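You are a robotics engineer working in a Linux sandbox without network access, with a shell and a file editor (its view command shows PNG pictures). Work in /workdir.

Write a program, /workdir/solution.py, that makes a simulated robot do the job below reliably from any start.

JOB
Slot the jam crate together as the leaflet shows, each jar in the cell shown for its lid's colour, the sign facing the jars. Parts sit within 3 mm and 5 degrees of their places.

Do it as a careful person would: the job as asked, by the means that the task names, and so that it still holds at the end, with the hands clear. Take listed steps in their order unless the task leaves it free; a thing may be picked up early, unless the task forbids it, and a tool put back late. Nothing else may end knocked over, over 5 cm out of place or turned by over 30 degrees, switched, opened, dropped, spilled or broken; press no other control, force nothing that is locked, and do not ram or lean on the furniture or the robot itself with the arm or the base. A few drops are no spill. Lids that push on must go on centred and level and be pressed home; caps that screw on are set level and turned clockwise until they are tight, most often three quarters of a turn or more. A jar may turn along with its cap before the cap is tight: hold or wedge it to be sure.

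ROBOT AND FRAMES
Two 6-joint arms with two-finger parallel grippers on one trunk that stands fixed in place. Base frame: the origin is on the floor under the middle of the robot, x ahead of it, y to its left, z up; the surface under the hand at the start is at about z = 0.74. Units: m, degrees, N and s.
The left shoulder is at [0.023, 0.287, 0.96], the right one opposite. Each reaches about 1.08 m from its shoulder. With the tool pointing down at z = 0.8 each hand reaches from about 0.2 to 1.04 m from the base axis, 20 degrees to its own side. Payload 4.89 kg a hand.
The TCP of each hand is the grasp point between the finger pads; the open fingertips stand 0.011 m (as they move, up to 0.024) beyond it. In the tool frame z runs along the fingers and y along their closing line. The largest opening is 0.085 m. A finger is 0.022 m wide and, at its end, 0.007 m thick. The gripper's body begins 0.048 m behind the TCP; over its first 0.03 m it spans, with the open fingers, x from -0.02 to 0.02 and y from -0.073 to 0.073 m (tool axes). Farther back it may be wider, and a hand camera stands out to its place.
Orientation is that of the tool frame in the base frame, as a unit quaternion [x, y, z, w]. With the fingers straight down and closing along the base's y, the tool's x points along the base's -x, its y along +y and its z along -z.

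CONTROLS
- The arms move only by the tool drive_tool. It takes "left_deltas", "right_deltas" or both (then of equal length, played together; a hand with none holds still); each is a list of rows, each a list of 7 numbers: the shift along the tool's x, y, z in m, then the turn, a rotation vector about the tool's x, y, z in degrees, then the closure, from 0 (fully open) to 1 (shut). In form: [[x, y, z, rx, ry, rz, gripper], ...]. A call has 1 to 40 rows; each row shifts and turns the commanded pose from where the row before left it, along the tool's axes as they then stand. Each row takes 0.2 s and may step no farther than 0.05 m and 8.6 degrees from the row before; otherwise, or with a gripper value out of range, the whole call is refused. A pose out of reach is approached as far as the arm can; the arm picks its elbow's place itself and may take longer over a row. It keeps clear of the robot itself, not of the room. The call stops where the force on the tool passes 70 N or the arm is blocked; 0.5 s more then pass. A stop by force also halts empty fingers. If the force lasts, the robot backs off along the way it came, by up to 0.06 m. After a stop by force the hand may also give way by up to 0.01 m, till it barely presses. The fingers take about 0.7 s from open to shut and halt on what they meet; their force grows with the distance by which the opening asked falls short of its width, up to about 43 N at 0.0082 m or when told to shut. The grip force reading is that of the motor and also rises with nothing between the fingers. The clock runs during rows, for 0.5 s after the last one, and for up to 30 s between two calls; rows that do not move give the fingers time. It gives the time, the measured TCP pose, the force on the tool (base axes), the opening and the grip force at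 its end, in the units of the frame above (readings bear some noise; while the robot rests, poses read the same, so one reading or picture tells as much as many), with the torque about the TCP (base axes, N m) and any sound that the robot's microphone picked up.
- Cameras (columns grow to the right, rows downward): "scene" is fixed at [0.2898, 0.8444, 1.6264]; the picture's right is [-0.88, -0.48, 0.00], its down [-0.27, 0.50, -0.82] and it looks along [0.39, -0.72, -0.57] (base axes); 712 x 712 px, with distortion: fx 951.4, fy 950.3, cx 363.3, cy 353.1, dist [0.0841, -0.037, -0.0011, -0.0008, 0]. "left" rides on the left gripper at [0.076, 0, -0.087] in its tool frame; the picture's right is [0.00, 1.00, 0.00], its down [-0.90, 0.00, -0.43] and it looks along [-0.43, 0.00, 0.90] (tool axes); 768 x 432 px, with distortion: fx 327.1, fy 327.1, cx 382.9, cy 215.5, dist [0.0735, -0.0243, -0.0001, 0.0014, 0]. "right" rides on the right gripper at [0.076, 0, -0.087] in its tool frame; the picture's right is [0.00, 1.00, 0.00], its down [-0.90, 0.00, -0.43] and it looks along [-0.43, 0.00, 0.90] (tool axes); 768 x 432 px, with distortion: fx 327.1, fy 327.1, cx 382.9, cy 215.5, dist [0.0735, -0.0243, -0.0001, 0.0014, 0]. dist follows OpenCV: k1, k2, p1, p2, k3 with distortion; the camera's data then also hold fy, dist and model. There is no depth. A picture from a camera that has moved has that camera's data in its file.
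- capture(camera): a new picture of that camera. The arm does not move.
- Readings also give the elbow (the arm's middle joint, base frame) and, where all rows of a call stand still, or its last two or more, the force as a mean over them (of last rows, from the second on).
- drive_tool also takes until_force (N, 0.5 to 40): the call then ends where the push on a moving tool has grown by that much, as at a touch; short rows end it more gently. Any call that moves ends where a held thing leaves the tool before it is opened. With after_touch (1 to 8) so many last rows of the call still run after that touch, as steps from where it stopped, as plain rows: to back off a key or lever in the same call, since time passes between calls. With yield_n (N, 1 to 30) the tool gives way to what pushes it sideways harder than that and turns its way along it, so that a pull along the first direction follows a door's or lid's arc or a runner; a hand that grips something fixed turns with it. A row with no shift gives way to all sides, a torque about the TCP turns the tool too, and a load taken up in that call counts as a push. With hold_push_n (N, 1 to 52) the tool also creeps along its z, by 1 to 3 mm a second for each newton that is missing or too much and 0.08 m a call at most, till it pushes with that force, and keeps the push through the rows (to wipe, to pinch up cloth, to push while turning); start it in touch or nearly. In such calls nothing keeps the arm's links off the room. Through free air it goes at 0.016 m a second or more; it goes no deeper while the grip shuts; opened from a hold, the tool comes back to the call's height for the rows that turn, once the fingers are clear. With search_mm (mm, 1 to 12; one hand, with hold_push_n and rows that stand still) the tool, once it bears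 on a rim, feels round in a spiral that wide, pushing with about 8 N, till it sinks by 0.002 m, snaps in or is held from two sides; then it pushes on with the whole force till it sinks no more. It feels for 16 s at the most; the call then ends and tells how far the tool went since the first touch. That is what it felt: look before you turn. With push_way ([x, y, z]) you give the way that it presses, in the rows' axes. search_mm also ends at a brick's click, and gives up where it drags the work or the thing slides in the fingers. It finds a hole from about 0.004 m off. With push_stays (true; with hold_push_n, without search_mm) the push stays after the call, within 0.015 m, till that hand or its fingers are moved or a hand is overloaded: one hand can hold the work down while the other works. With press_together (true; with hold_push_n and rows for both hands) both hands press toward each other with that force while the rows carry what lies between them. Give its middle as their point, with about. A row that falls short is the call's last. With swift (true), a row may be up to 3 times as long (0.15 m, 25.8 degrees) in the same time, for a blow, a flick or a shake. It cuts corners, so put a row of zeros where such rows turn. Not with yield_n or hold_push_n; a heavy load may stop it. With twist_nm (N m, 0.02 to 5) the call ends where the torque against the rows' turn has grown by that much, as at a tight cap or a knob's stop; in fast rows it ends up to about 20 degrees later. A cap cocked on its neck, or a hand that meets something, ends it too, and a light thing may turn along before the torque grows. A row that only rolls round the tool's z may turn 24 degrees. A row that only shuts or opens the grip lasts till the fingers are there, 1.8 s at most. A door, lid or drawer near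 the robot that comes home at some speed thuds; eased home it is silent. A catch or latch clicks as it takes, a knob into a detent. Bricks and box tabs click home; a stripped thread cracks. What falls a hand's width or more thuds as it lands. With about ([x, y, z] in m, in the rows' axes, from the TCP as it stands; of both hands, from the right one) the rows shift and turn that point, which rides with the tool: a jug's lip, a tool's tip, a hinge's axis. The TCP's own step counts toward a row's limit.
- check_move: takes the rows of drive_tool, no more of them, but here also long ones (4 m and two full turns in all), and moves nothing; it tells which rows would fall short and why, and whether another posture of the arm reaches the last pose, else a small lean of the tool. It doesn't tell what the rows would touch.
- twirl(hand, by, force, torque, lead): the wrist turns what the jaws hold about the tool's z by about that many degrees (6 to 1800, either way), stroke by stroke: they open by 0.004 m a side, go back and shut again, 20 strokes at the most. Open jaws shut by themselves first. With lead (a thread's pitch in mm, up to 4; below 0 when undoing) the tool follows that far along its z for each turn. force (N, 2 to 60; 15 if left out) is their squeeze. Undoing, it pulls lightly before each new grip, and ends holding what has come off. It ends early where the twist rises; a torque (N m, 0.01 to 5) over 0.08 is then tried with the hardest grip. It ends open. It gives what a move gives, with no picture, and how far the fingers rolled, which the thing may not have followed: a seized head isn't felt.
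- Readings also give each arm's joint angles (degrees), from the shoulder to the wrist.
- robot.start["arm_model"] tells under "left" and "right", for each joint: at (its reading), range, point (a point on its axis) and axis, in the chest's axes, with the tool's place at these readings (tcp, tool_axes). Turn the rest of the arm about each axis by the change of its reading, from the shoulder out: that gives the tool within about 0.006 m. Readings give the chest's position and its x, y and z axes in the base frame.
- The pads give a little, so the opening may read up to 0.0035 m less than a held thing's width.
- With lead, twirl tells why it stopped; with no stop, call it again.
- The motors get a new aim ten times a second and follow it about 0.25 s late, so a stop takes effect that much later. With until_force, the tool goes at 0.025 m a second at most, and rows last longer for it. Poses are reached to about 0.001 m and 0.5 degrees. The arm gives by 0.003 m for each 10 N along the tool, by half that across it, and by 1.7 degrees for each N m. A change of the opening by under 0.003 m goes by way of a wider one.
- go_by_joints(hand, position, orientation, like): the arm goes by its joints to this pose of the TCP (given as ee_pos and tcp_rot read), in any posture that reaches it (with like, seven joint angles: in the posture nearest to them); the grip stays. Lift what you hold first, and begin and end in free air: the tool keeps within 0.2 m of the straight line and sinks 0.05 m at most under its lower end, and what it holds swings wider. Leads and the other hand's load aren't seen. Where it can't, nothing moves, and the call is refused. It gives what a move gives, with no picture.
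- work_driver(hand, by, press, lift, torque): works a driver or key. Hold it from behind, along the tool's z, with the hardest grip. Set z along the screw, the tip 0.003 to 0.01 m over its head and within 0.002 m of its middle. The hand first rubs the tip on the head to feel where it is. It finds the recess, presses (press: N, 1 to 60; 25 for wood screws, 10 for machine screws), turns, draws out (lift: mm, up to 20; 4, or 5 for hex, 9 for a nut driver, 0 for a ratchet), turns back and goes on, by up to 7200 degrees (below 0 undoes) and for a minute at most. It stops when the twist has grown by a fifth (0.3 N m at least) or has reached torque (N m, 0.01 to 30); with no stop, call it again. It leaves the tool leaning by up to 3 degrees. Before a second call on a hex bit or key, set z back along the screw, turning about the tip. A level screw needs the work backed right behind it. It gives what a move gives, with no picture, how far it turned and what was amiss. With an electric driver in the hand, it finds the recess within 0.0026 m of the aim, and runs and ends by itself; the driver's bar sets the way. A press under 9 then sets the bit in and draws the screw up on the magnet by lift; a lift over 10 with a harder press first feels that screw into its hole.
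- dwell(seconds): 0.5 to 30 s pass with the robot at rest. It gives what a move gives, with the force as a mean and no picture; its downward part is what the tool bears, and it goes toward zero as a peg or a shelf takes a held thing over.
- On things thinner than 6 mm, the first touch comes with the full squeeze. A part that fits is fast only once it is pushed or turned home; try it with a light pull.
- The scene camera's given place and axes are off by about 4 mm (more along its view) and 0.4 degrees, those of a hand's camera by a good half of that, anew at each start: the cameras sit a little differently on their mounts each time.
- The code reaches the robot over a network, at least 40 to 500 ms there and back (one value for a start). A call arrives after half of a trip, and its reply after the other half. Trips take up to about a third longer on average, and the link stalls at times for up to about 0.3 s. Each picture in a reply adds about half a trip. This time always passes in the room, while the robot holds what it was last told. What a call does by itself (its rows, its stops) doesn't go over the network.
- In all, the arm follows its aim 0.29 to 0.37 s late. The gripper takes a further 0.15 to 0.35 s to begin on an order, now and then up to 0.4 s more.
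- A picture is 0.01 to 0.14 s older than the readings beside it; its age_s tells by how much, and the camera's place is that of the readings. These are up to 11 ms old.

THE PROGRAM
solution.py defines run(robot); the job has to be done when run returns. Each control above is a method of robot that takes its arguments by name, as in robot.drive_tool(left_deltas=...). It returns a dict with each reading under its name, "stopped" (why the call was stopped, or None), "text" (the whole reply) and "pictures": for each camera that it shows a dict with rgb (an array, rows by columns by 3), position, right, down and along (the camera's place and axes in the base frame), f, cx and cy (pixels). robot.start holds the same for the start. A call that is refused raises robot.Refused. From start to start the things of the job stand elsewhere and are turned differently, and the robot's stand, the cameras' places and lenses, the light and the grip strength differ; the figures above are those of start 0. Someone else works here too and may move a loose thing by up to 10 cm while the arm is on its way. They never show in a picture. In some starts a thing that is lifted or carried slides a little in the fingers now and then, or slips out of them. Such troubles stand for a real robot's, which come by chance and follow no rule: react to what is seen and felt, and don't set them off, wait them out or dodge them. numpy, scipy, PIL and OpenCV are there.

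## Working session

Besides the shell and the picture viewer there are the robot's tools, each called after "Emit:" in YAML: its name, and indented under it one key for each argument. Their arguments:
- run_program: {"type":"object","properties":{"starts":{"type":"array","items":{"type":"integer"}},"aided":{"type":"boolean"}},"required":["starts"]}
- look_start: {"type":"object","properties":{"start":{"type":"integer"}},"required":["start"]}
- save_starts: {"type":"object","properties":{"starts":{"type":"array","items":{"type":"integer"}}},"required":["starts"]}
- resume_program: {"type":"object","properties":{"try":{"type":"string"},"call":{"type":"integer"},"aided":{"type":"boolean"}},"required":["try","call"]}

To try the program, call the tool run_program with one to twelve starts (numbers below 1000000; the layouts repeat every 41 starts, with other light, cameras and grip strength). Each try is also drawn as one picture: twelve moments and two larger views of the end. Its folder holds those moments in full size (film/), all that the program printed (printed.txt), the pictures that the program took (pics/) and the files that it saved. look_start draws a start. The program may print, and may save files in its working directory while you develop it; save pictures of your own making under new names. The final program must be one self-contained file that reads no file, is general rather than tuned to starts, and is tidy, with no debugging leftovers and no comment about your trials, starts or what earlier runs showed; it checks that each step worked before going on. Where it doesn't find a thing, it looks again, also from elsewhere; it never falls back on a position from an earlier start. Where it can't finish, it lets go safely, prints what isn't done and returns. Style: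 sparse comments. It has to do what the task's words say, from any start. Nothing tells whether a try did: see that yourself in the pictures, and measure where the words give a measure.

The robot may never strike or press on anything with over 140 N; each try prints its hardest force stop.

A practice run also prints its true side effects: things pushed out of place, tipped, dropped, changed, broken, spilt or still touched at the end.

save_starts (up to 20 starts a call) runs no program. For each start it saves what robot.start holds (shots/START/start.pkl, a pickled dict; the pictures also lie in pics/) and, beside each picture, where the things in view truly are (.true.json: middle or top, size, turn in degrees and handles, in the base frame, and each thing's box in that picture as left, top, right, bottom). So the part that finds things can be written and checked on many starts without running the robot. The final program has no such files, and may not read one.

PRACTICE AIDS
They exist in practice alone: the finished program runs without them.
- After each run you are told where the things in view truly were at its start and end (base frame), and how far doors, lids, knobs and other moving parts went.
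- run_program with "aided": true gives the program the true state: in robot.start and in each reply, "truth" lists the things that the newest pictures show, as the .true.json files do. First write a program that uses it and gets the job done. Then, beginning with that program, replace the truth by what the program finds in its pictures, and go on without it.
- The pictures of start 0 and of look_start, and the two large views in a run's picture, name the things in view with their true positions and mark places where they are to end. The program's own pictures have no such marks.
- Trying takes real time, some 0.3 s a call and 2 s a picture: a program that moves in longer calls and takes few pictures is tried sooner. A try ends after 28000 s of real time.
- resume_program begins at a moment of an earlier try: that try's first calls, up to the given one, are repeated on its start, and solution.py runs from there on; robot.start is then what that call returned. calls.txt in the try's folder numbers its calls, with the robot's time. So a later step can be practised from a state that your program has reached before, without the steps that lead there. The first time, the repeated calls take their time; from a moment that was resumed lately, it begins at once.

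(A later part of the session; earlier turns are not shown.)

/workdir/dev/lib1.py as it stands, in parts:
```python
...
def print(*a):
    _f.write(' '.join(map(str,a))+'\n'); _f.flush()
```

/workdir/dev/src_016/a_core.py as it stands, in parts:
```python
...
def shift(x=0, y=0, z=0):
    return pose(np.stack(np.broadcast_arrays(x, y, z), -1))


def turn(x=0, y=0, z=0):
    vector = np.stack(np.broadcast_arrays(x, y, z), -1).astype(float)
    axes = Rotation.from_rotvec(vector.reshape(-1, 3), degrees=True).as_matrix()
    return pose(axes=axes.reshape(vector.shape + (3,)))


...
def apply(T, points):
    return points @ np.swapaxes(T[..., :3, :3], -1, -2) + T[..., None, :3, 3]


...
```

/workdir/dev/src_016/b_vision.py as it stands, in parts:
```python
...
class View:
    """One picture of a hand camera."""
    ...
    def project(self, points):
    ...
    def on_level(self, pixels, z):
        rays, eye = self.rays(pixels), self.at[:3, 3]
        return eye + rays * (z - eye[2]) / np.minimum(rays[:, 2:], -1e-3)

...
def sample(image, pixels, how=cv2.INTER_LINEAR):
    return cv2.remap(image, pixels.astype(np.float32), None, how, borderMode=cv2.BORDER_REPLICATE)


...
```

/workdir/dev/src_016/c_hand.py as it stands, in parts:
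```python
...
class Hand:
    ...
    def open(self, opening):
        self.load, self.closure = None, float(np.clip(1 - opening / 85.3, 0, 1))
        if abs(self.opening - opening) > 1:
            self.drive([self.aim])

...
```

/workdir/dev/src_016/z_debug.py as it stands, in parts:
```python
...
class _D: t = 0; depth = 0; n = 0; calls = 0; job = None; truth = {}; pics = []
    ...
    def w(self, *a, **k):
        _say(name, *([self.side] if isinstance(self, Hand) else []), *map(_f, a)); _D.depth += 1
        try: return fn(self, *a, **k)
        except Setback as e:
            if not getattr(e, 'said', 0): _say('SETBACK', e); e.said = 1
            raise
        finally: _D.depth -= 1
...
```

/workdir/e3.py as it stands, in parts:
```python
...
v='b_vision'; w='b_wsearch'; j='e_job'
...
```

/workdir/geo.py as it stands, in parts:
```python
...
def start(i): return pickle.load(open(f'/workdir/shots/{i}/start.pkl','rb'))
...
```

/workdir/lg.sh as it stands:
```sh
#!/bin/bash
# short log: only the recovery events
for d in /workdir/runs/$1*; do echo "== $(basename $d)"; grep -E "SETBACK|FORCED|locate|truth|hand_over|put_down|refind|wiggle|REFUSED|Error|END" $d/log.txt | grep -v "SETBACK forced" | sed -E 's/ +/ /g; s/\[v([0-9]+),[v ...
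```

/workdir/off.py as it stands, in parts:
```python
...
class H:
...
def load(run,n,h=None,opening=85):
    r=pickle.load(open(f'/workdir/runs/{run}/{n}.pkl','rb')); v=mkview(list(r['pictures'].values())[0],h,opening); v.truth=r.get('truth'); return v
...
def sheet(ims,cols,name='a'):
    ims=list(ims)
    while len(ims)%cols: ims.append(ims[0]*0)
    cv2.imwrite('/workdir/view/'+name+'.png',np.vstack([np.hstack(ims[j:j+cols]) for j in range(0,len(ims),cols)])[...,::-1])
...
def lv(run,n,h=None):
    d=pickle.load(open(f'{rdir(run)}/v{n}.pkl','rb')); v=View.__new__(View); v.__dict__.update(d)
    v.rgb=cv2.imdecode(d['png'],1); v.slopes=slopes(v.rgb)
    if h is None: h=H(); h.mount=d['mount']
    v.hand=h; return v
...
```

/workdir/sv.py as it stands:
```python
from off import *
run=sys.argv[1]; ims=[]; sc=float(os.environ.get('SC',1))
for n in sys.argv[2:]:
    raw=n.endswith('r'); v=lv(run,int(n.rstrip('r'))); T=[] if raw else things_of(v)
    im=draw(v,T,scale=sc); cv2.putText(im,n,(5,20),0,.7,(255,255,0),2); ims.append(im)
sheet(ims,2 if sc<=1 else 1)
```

```bash
cd /workdir; ./lg.sh 017; awk '$1>=195' runs/017_start1/log.txt | grep -v "drive\|side_view\|measure" | cut -c1-170 | head -90
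```

```text
== 017_start1
 1  146 364.6 FORCED DROP long divider <[875.1 325.5 860.7] [ -0. 0.1 -87.4]>
 1  161 392.1 locate long divider v49.. True q0.79 [876.1 312.1 780.6] tilt 10.6 pitch 10.6 head 91
 1  161 392.1 truth 0.43 long divider [0.88,0.31,0.78] 11 -89.00
 1  212 513.2 FORCED DROP side <[886.4 79.9 864.5] [ -0.1 -0.2 -89.9]>
 1  228 547.1 locate side v69.. True q0.46 [988.4 130.1 765. ] tilt 22.3 pitch 0.2 head -95
 1  228 547.1 truth 112.81 crate side [0.89,0.08,0.77] 1 -90.00
 1  235 577.9 SETBACK the fingers did not get round the side
 1  248 608.0 locate side v75.. True q0.52 [999.5 148.6 765.9] tilt 9.8 pitch -0.1 head -96
 1  248 608.0 truth 131.58 crate side [0.89,0.08,0.77] 1 -90.00
 1  260 647.2 locate side v80.. True q0.55 [1001.2 150.5 764.3] tilt 6.8 pitch -0.1 head -96
 1  260 647.2 truth 134.15 crate side [0.89,0.08,0.77] 1 -90.00
 1  272 688.4 locate side v85.. True q0.56 [1001.3 150.9 764.4] tilt 6.7 pitch -0.1 head -96
 1  272 688.4 truth 134.36 crate side [0.89,0.08,0.77] 1 -90.00
 1  284 730.3 locate side v90.. True q0.57 [1001.3 150.9 764.4] tilt 6.7 pitch -0.1 head -96
 1  284 730.3 truth 134.39 crate side [0.89,0.08,0.77] 1 -90.00
 1  296 770.4 locate side v95.. True q0.55 [1001.2 150.5 764.5] tilt 6.8 pitch -0.1 head -96
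 1  296 770.4 truth 134.07 crate side [0.89,0.08,0.77] 1 -90.00
 1  308 812.6 locate side v100.. True q0.56 [1001.2 150.6 764.6] tilt 6.5 pitch -0.0 head -96
 1  308 812.6 truth 134.14 crate side [0.89,0.08,0.77] 1 -90.00
 1  320 852.3 locate side v105.. True q0.58 [996. 97.4 764.3] tilt 6.4 pitch -0.2 head -96
 1  320 852.3 truth 109.80 crate side [0.89,0.08,0.77] 1 -90.00
 1  332 893.7 locate side v110.. True q0.59 [996.1 99.6 764.8] tilt 6.1 pitch 0.1 head -96
 1  332 893.7 truth 110.32 crate side [0.89,0.08,0.77] 1 -90.00
 1  344 935.5 locate side v115.. True q0.61 [995.8 99.6 765.9] tilt 6.0 pitch -0.2 head -96
 1  344 935.5 truth 109.97 crate side [0.89,0.08,0.77] 1 -90.00
 1  356 977.2 locate side v120.. True q0.58 [996.1 99. 764. ] tilt 6.2 pitch 0.0 head -96
 1  356 977.2 truth 110.22 crate side [0.89,0.08,0.77] 1 -90.00
 1  368 1018.8 locate side v125.. True q0.57 [996.2 99.8 764.4] tilt 6.1 pitch -0.1 head -96
 1  368 1018.8 truth 110.48 crate side [0.89,0.08,0.77] 1 -90.00
 1  380 1060.8 locate side v130.. True q0.58 [996.1 100.4 765. ] tilt 6.0 pitch -0.0 head -96
 1  380 1060.8 truth 110.38 crate side [0.89,0.08,0.77] 1 -90.00
 1  381 1086.5 END cpu 338 pics 135
== 017_start18
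 1  37 149.8 SETBACK the purple jar is not where it was
 1  50 175.2 locate purple jar v17.. True q0.67 [ 646.6 -114.4 778.1] tilt 0.2 pitch 0.2 head -0
 1  50 175.2 truth 0.72 damson taster jar [0.65,-0.11,0.78] 0 50.00
 1  99 316.3 FORCED DROP end <[717.6 120.7 863.8] [ 0. -0.3 -74.2]>
 1  115 356.2 locate end v34.. True q0.63 [696.5 122.4 763.9] tilt 92.8 pitch 13.8 head 100
 1  115 356.2 truth 0.76 crate end [0.70,0.12,0.76] 93 -80.00
 1  123 384.2 hand_over left hand base A(2, 4, 4)
 1  219 602.5 FORCED DROP long divider <[755.1 -77.7 865.1] [ 0.1 0.1 -90.4]>
 1  235 645.8 locate long divider v68.. True q0.73 [755. -74.2 771.9] tilt 0.1 pitch -0.0 head -91
 1  235 645.8 truth 2.77 long divider [0.76,-0.08,0.77] 0 -90.00
 1  284 755.8 FORCED DROP side <[852.2 187.9 838.9] [ -0.1 0.1 -94.1]>
 1  300 793.5 locate side v88.. True q0.72 [852.3 187.6 767.5] tilt 0.3 pitch -0.0 head 86
 1  300 793.5 truth 1.59 crate side [0.85,0.19,0.77] 0 -93.00
 1  347 934.1 FORCED DROP green jar <[ 793.7 -110.5 884.2] [ 0.2 0.2 23.3]>
 1  363 975.1 locate green jar v107.. True q0.59 [ 793.8 -111.6 829.2] tilt 0.5 pitch -0.1 head 23
 1  363 975.1 truth 1.80 gooseberry taster jar [0.79,-0.11,0.83] 0 125.00
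 1  418 1110.6 FORCED DROP red jar <[ 873.5 -530.4 839.8] [0.2 0.1 2.7]>
 1  434 1147.5 locate red jar v126.. True q0.64 [ 873.5 -539.2 781.5] tilt 10.1 pitch 0.7 head 3
 1  434 1147.5 truth 0.68 strawberry taster jar [0.87,-0.54,0.78] 10 70.00
 1  459 1226.0 FORCED DROP orange jar <[ 901.4 -339.8 840.1] [0.1 0.2 2.1]>
 1  475 1263.5 locate orange jar v137.. True q0.63 [ 912.8 -339.8 784.2] tilt 18.0 pitch -18.0 head -0
 1  475 1263.5 truth 0.38 apricot taster jar [0.91,-0.34,0.78] 18 15.00
 1  484 1308.8 SETBACK the orange jar slipped out
 1  497 1338.9 locate orange jar v144.. True q0.65 [ 882.8 -336.5 785.9] tilt 0.2 pitch 0.2 head -0
 1  497 1338.9 truth 0.54 apricot taster jar [0.88,-0.34,0.79] 0 13.00
 1  522 1413.7 FORCED DROP yellow jar <[ 776.5 -439.8 841.1] [0.2 0.2 1.7]>
 1  538 1443.6 locate yellow jar v155.. True q0.64 [ 774.3 -443.8 786.2] tilt 0.2 pitch 0.1 head 0
 1  538 1443.6 truth 0.78 lemon curd taster jar [0.78,-0.44,0.79] 0 -94.00
 1  591 1594.4 END cpu 280 pics 176
== 017_start29
 1  65 209.0 FORCED DROP end <[687.3 69.5 836. ] [ -0.2 -0. -162.6]>
 1  81 242.9 locate end v24.. True q0.65 [686.8 68.5 777.7] tilt 0.4 pitch -0.2 head 17
 1  81 242.9 truth 0.85 crate end [0.69,0.07,0.78] 0 -163.00
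 1  210 488.3 FORCED DROP side <[851.7 367.8 839.6] [ 0.1 -0.3 -93.3]>
 1  226 523.2 locate side v69.. True q0.68 [858.5 367.5 785.9] tilt 0.1 pitch -0.0 head 86
 1  226 523.2 truth 0.71 crate side [0.86,0.37,0.79] 0 -93.00
 1  392 895.8 END cpu 133 pics 122
== 017_start5
 1  268 605.1 FORCED DROP yellow jar <[859.8 63.9 884.2] [ -0. 0.1 -60.1]>
 1  284 642.3 locate yellow jar v88.. True q0.58 [858.2 63.8 790.5] tilt 0.8 pitch 0.3 head -0
 1  284 642.3 truth 0.94 lemon curd taster jar [0.86,0.06,0.79] 0 180.00
 1  369 849.5 END cpu 89 pics 117
 196  480.2      sight base [v64] q0.68 [0. 0. 0.] [ 0.  0. -0.] @ [820.7  78.7 752. ] tilt 0.0
 197  480.2      check_hold side [v64,v65] q0.69 [ 0.  -0.  -0.1] [ 0.  -0.3 -0.1] @ [754.5  78.1 838.6] tilt 0.2
 197  480.2      check_hold side [v64,v65] q0.69 [ 0.  -0.  -0.1] [ 0.  -0.3 -0.1] @ [754.5  78.1 838.6] tilt 0.2
 197  480.2      slide -0.0
 197  480.2      check_hold side [v64,v65] q0.71 [ 0.4 -0.   0. ] [-0.   0.1  0. ] @ [754.5  77.7 838.7] tilt 0.2
 200  491.2  release left hand base <[754.7  78.4 792. ] [  0.   -0.  -89.7]>
 203  494.9      sight base [v66] q0.75 [-0.3  0.1  0. ] [ 0.   0.  -0.1] @ [820.9  79.  752. ] tilt 0.0
 204  494.9      slide 0.0
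 204  494.9      confirm side [v66,v67] q0.87 [0.3 0.1 0.2] [-0.2  0.1 -0. ] @ [754.9  78.4 792.2] tilt 0.2
 204  494.9 bring side base A(2, 4, 4)
 204  494.9  grasp left hand side <[  0.   0. -11.] [180.   0.   0.]> 6.00
 207  500.9      sight rack [v68] q0.75 [ 0.4 -1.3  0. ] [ 0.  0. -0.] @ [798.8 391.8 748. ] tilt 0.0
 207  500.9      confirm side [v68] q0.84 [0. 0. 0.] [ 0.  0. -0.] @ [852.8 395.  788. ] tilt 0.0
 210  506.2  lift left hand 3
 211  508.2  place left hand base <[ 0. 66. 40.] [0. 0. 0.]>
 212  513.2   FORCED DROP side <[886.4  79.9 864.5] [ -0.1  -0.2 -89.9]>
 214  515.9   SETBACK forced
 214  515.9  search side
 228  547.1      sight base [v69,v70,v71,v72,v73] q0.68 [0.6 0.5 0. ] [0.  0.  0.1] @ [821.3  78.4 752. ] tilt 0.0
 228  547.1      locate side [v69,v70,v71,v72,v73] True q0.46 [988.4 130.1 765. ] tilt 22.3 pitch 0.2 head -95
 228  547.1       truth 112.81 crate side [0.89,0.08,0.77] 1 -90.00
 228  547.1  grasp left hand side <[  0.   0. -11.] [  0. 180.   0.]> 6.00
 232  572.5      confirm side [v74] q0.63 [-0.  -1.3  0. ] [ 0.  -0.  -0.1] @ [979.6 130.9 783.1] tilt 22.3
 235  577.9   SETBACK the fingers did not get round the side
 235  577.9  search side
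 248  608.0      sight base [v75,v76,v77,v78,v79] q0.65 [0.1 0.  0. ] [0. 0. 0.] @ [821.4  78.3 752. ] tilt 0.0
 248  608.0      locate side [v75,v76,v77,v78,v79] True q0.52 [999.5 148.6 765.9] tilt 9.8 pitch -0.1 head -96
 248  608.0       truth 131.58 crate side [0.89,0.08,0.77] 1 -90.00
 248  608.0  rake side
 248  608.0  clear_round side
 248  608.0  search side
 260  647.2      sight base [v80,v81,v82,v83,v84] q0.66 [0.2 0.1 0. ] [ 0.  0. -0.] @ [821.5  78.1 752. ] tilt 0.0
 260  647.2      locate side [v80,v81,v82,v83,v84] True q0.55 [1001.2  150.5  764.3] tilt 6.8 pitch -0.1 head -96
 260  647.2       truth 134.15 crate side [0.89,0.08,0.77] 1 -90.00
 260  647.2  rake side
 260  647.2  clear_round side
 260  647.2  search side
 272  688.4      sight base [v85,v86,v87,v88,v89] q0.66 [-0.1  0.   0. ] [0. 0. 0.] @ [821.5  78.1 752. ] tilt 0.0
 272  688.4      locate side [v85,v86,v87,v88,v89] True q0.56 [1001.3  150.9  764.4] tilt 6.7 pitch -0.1 head -96
 272  688.4       truth 134.36 crate side [0.89,0.08,0.77] 1 -90.00
 272  688.4  rake side
 272  688.4  clear_round side
 272  688.4  search side
 284  730.3      sight base [v90,v91,v92,v93,v94] q0.65 [ 0.1 -0.1  0. ] [ 0.  0. -0.] @ [821.4  78.1 752. ] tilt 0.0
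 284  730.3      locate side [v90,v91,v92,v93,v94] True q0.57 [1001.3  150.9  764.4] tilt 6.7 pitch -0.1 head -96
 284  730.3       truth 134.39 crate side [0.89,0.08,0.77] 1 -90.00
 284  730.3  rake side
 284  730.3  clear_round side
 284  730.3  search side
 296  770.4      sight base [v95,v96,v97,v98,v99] q0.66 [ 0.1 -0.   0. ] [0. 0. 0.] @ [821.3  78.  752. ] tilt 0.0
 296  770.4      locate side [v95,v96,v97,v98,v99] True q0.55 [1001.2  150.5  764.5] tilt 6.8 pitch -0.1 head -96
 296  770.4       truth 134.07 crate side [0.89,0.08,0.77] 1 -90.00
 296  770.4  rake side
 296  770.4  clear_round side
 296  770.4  search side
 308  812.6      sight base [v100,v101,v102,v103,v104] q0.66 [-0.1  0.   0. ] [ 0.  0. -0.] @ [821.4  78.1 752. ] tilt 0.0
 308  812.6      locate side [v100,v101,v102,v103,v104] True q0.56 [1001.2  150.6  764.6] tilt 6.5 pitch -0.0 head -96
 308  812.6       truth 134.14 crate side [0.89,0.08,0.77] 1 -90.00
 308  812.6  rake side
 308  812.6  clear_round side
 308  812.6  search side
 320  852.3      sight base [v105,v106,v107,v108,v109] q0.66 [0.1 0.  0. ] [ 0.  0. -0.] @ [821.4  78.  752. ] tilt 0.0
 320  852.3      locate side [v105,v106,v107,v108,v109] True q0.58 [996.   97.4 764.3] tilt 6.4 pitch -0.2 head -96
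 320  852.3       truth 109.80 crate side [0.89,0.08,0.77] 1 -90.00
 320  852.3  rake side
 320  852.3  clear_round side
 320  852.3  search side
 332  893.7      sight base [v110,v111,v112,v113,v114] q0.66 [-0.1 -0.   0. ] [0. 0. 0.] @ [821.4  78.1 752. ] tilt 0.0
 332  893.7      locate side [v110,v111,v112,v113,v114] True q0.59 [996.1  99.6 764.8] tilt 6.1 pitch 0.1 head -96
 332  893.7       truth 110.32 crate side [0.89,0.08,0.77] 1 -90.00
 332  893.7  rake side
 332  893.7  clear_round side
 332  893.7  search side
 344  935.5      sight base [v115,v116,v117,v118,v119] q0.66 [-0.1 -0.1  0. ] [0. 0. 0.] @ [821.2  78.2 752. ] tilt 0.0
 344  935.5      locate side [v115,v116,v117,v118,v119] True q0.61 [995.8  99.6 765.9] tilt 6.0 pitch -0.2 head -96
 344  935.5       truth 109.97 crate side [0.89,0.08,0.77] 1 -90.00
 344  935.5  rake side
 344  935.5  clear_round side
 344  935.5  search side
 356  977.2      sight base [v120,v121,v122,v123,v124] q0.66 [ 0.2 -0.   0. ] [ 0.  0. -0.] @ [821.2  78.  752. ] tilt 0.0
 356  977.2      locate side [v120,v121,v122,v123,v124] True q0.58 [996.1  99.  764. ] tilt 6.2 pitch 0.0 head -96
 356  977.2       truth 110.22 crate side [0.89,0.08,0.77] 1 -90.00
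 356  977.2  rake side
 356  977.2  clear_round side
 356  977.2  search side
 368 1018.8      sight base [v125,v126,v127,v128,v129] q0.66 [-0.1  0.1  0. ] [0. 0. 0.] @ [821.3  78.1 752. ] tilt 0.0
 368 1018.8      locate side [v125,v126,v127,v128,v129] True q0.57 [996.2  99.8 764.4] tilt 6.1 pitch -0.1 head -96
 368 1018.8       truth 110.48 crate side [0.89,0.08,0.77] 1 -90.00
 368 1018.8  rake side
 368 1018.8  clear_round side
```

```bash
cd /workdir; python sv.py 017_start1 69r 70r 71r 72r 73r 74
```

```text
(no output)
```

View /workdir/view/a.png

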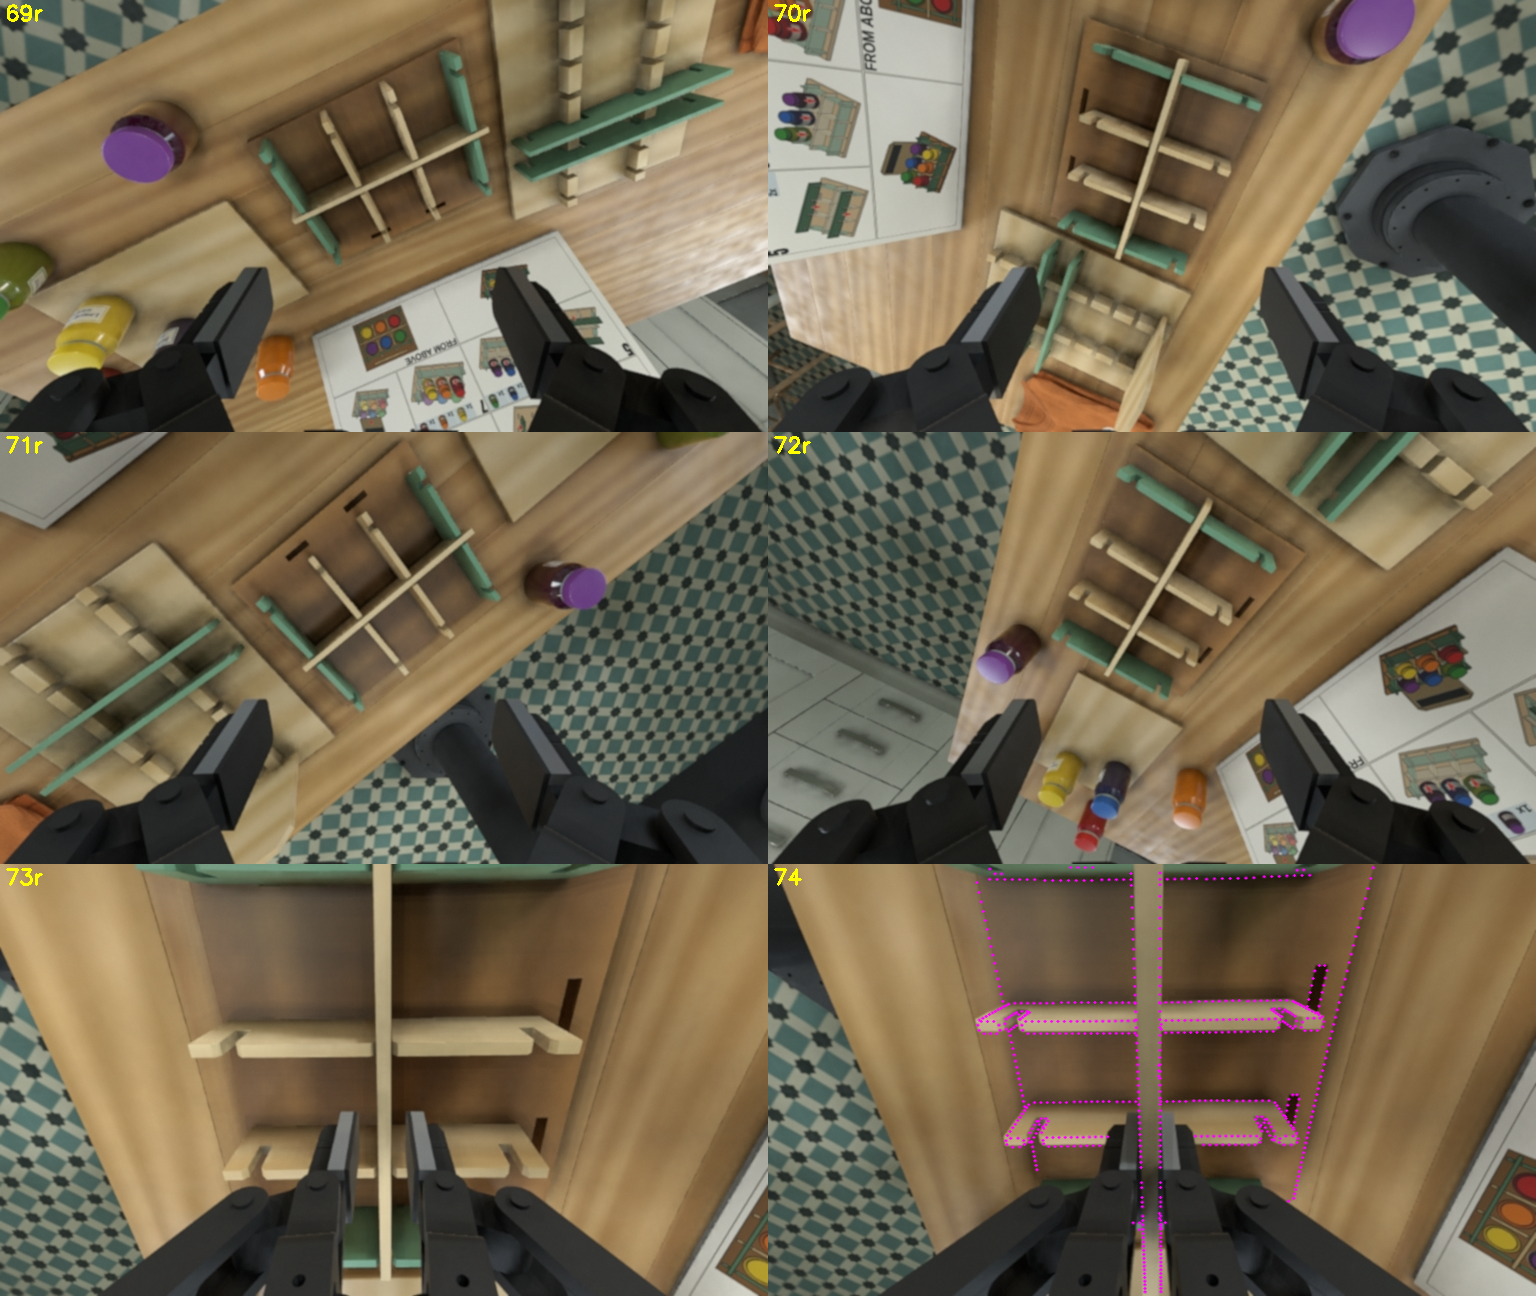

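```bash
cd /workdir; sed -i "s|^def rdir(run): .*|def rdir(run): return f'/workdir/runs/{run}'|" off.py; python sv.py 017_start1 69r 70r 71r 72r 73r 74
```

```text
(no output)
```

View /workdir/view/a.png

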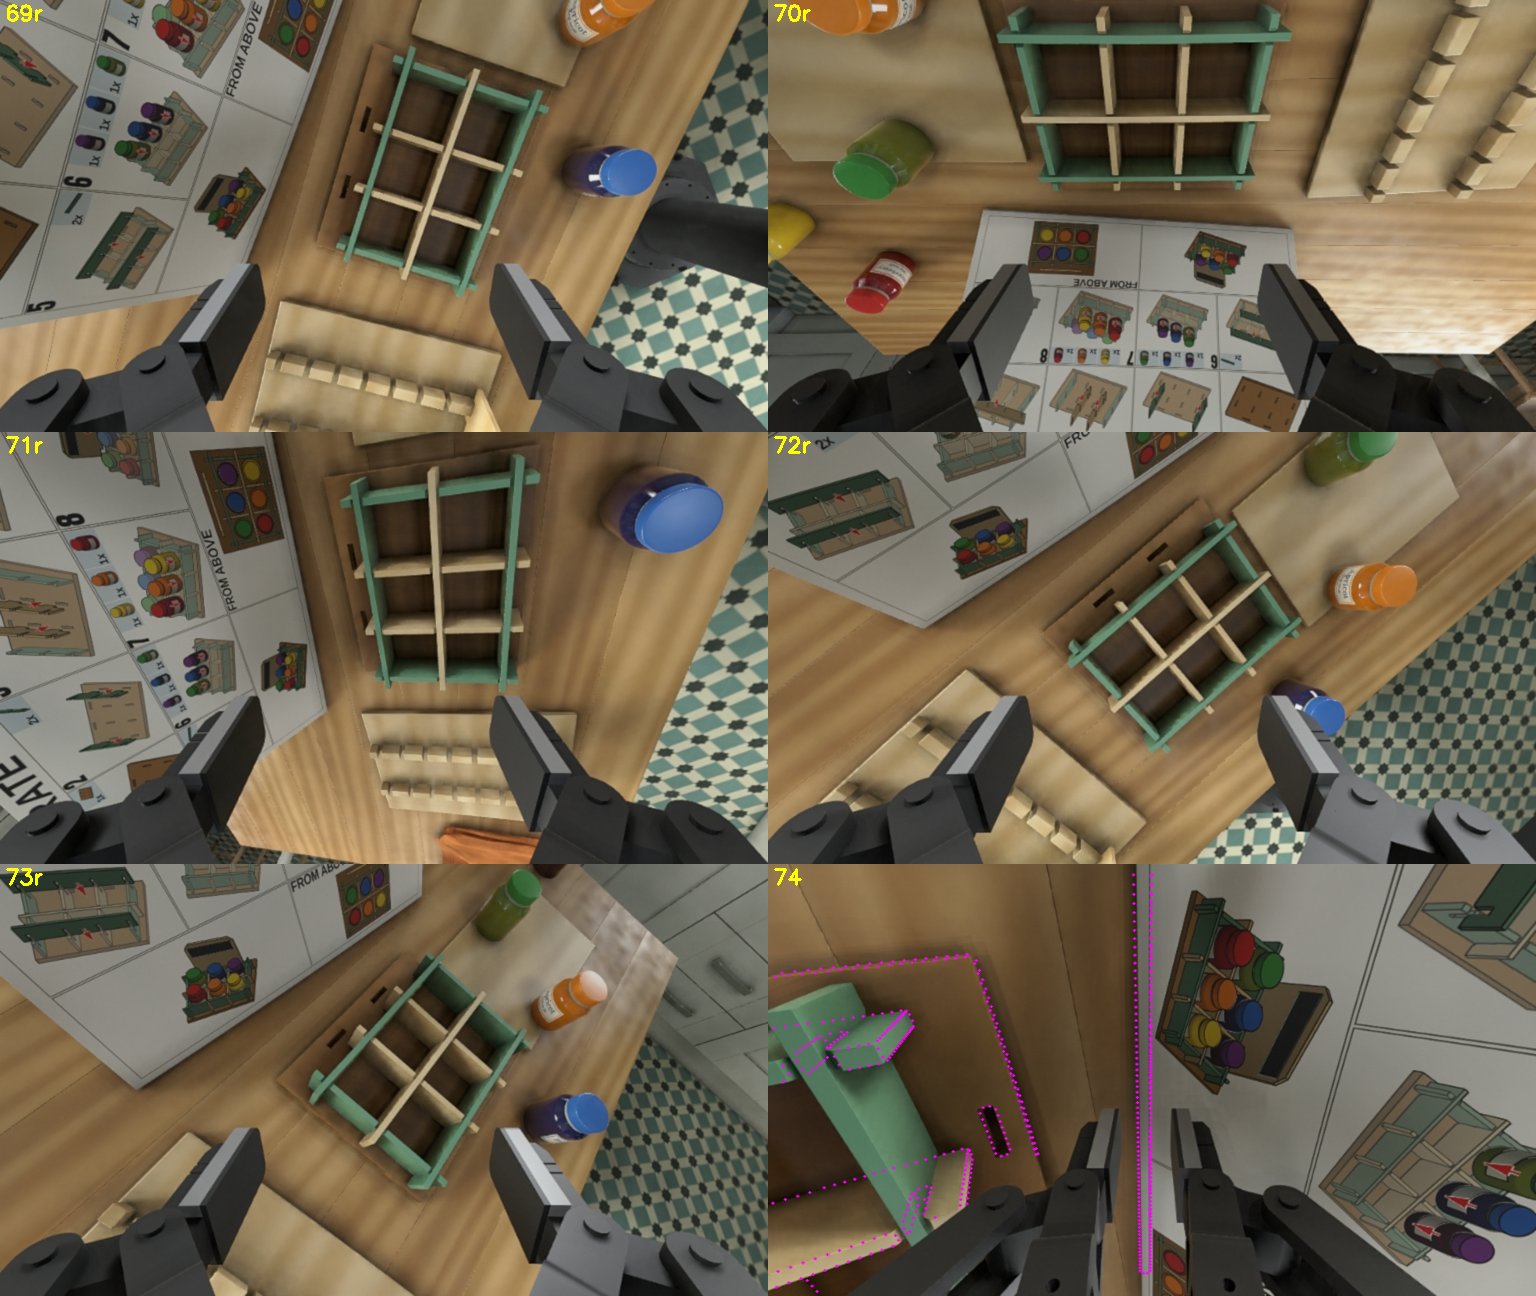

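View /workdir/shots/1/pics/000_scene.png

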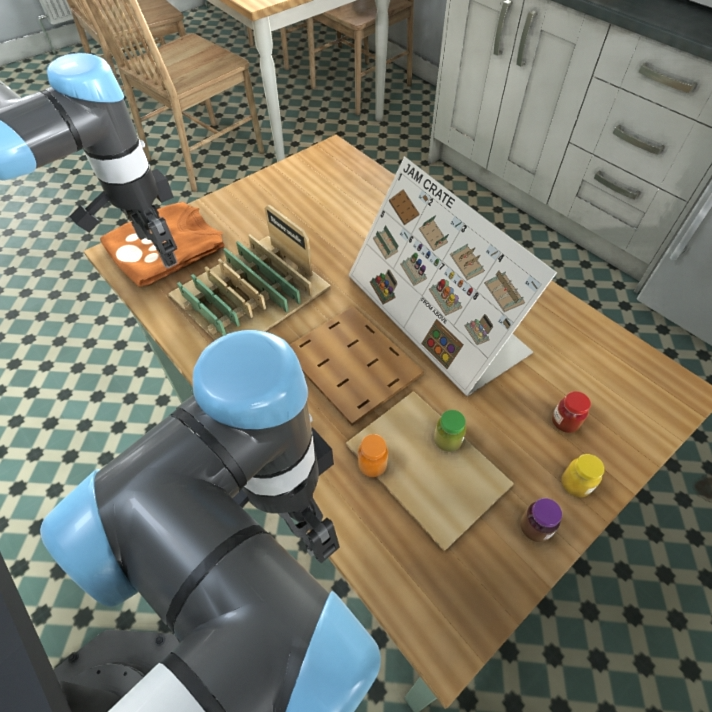

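```bash
cd /workdir; cat > t25.py <<'EOF'
from off import *
s=pickle.load(open('/workdir/shots/1/start.pkl','rb')); h=H(); h.at=shift(0,0,5000); v=View(s['pictures']['scene'],h)
px=np.array([(349,275),(468,393),(557,272),(404,157)],float)
def corners(x):
    T=shift(x[0],x[1],742)@turn(z=x[2])@turn(y=x[3]); w,hh=x[4]/2,x[5]
    return apply(T,np.array([(0,w,0),(0,-w,0),(0,-w,hh),(0,w,hh)]))
f=least_squares(lambda x:(v.project(corners(x))-px).ravel(),[990,50,0,30,400,300]); print(f.x,f.fun); print(corners(f.x)); print(v.on_level([(532,353)],742))
V=[lv('017_start1',n) for n in (69,70,71,72,73)]
obs=[(1,0,(1295-768,229)),(1,1,(983-768,210)),(2,0,(326,710-432)),(3,0,(921-768,627-432)),(4,0,(138,1089-864)),(4,1,(421,898-864))]
for c in (0,1):
    g=least_squares(lambda p:np.concatenate([V[k].project(p[None])[0]-u for k,cc,u in obs if cc==c]),[990,50,742.]); print(g.x,g.fun)
# rectified face from hand views
T=shift(f.x[0],f.x[1],742)@turn(z=f.x[2])@turn(y=f.x[3])
y,z=np.meshgrid(np.arange(230,-230,-1.),np.arange(360,-20,-1.))
sheet([sample(w.rgb,w.project(apply(T,np.stack([0*y,y,z],-1)))) for w in [v]+V],3)
EOF
python t25.py
```

```text
[998.37  77.02  -4.58  30.48 420.75 296.3 ] [-0.11 -0.42  0.28  0.56 -0.32 -0.43  0.2   0.3 ]
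[[1015.16  286.72  742.  ]
 [ 981.58 -132.69  742.  ]
 [1131.4  -144.68  997.35]
 [1164.97  274.72  997.35]]
[[1160.53 -151.19  742.  ]]
[1006.28  280.52  746.75] [-2.69  0.43  0.38  0.9   2.04  1.28 -2.19  0.01]
[ 969.06 -136.89  744.75] [ 0.72 -1.33  0.22 -1.39]
```

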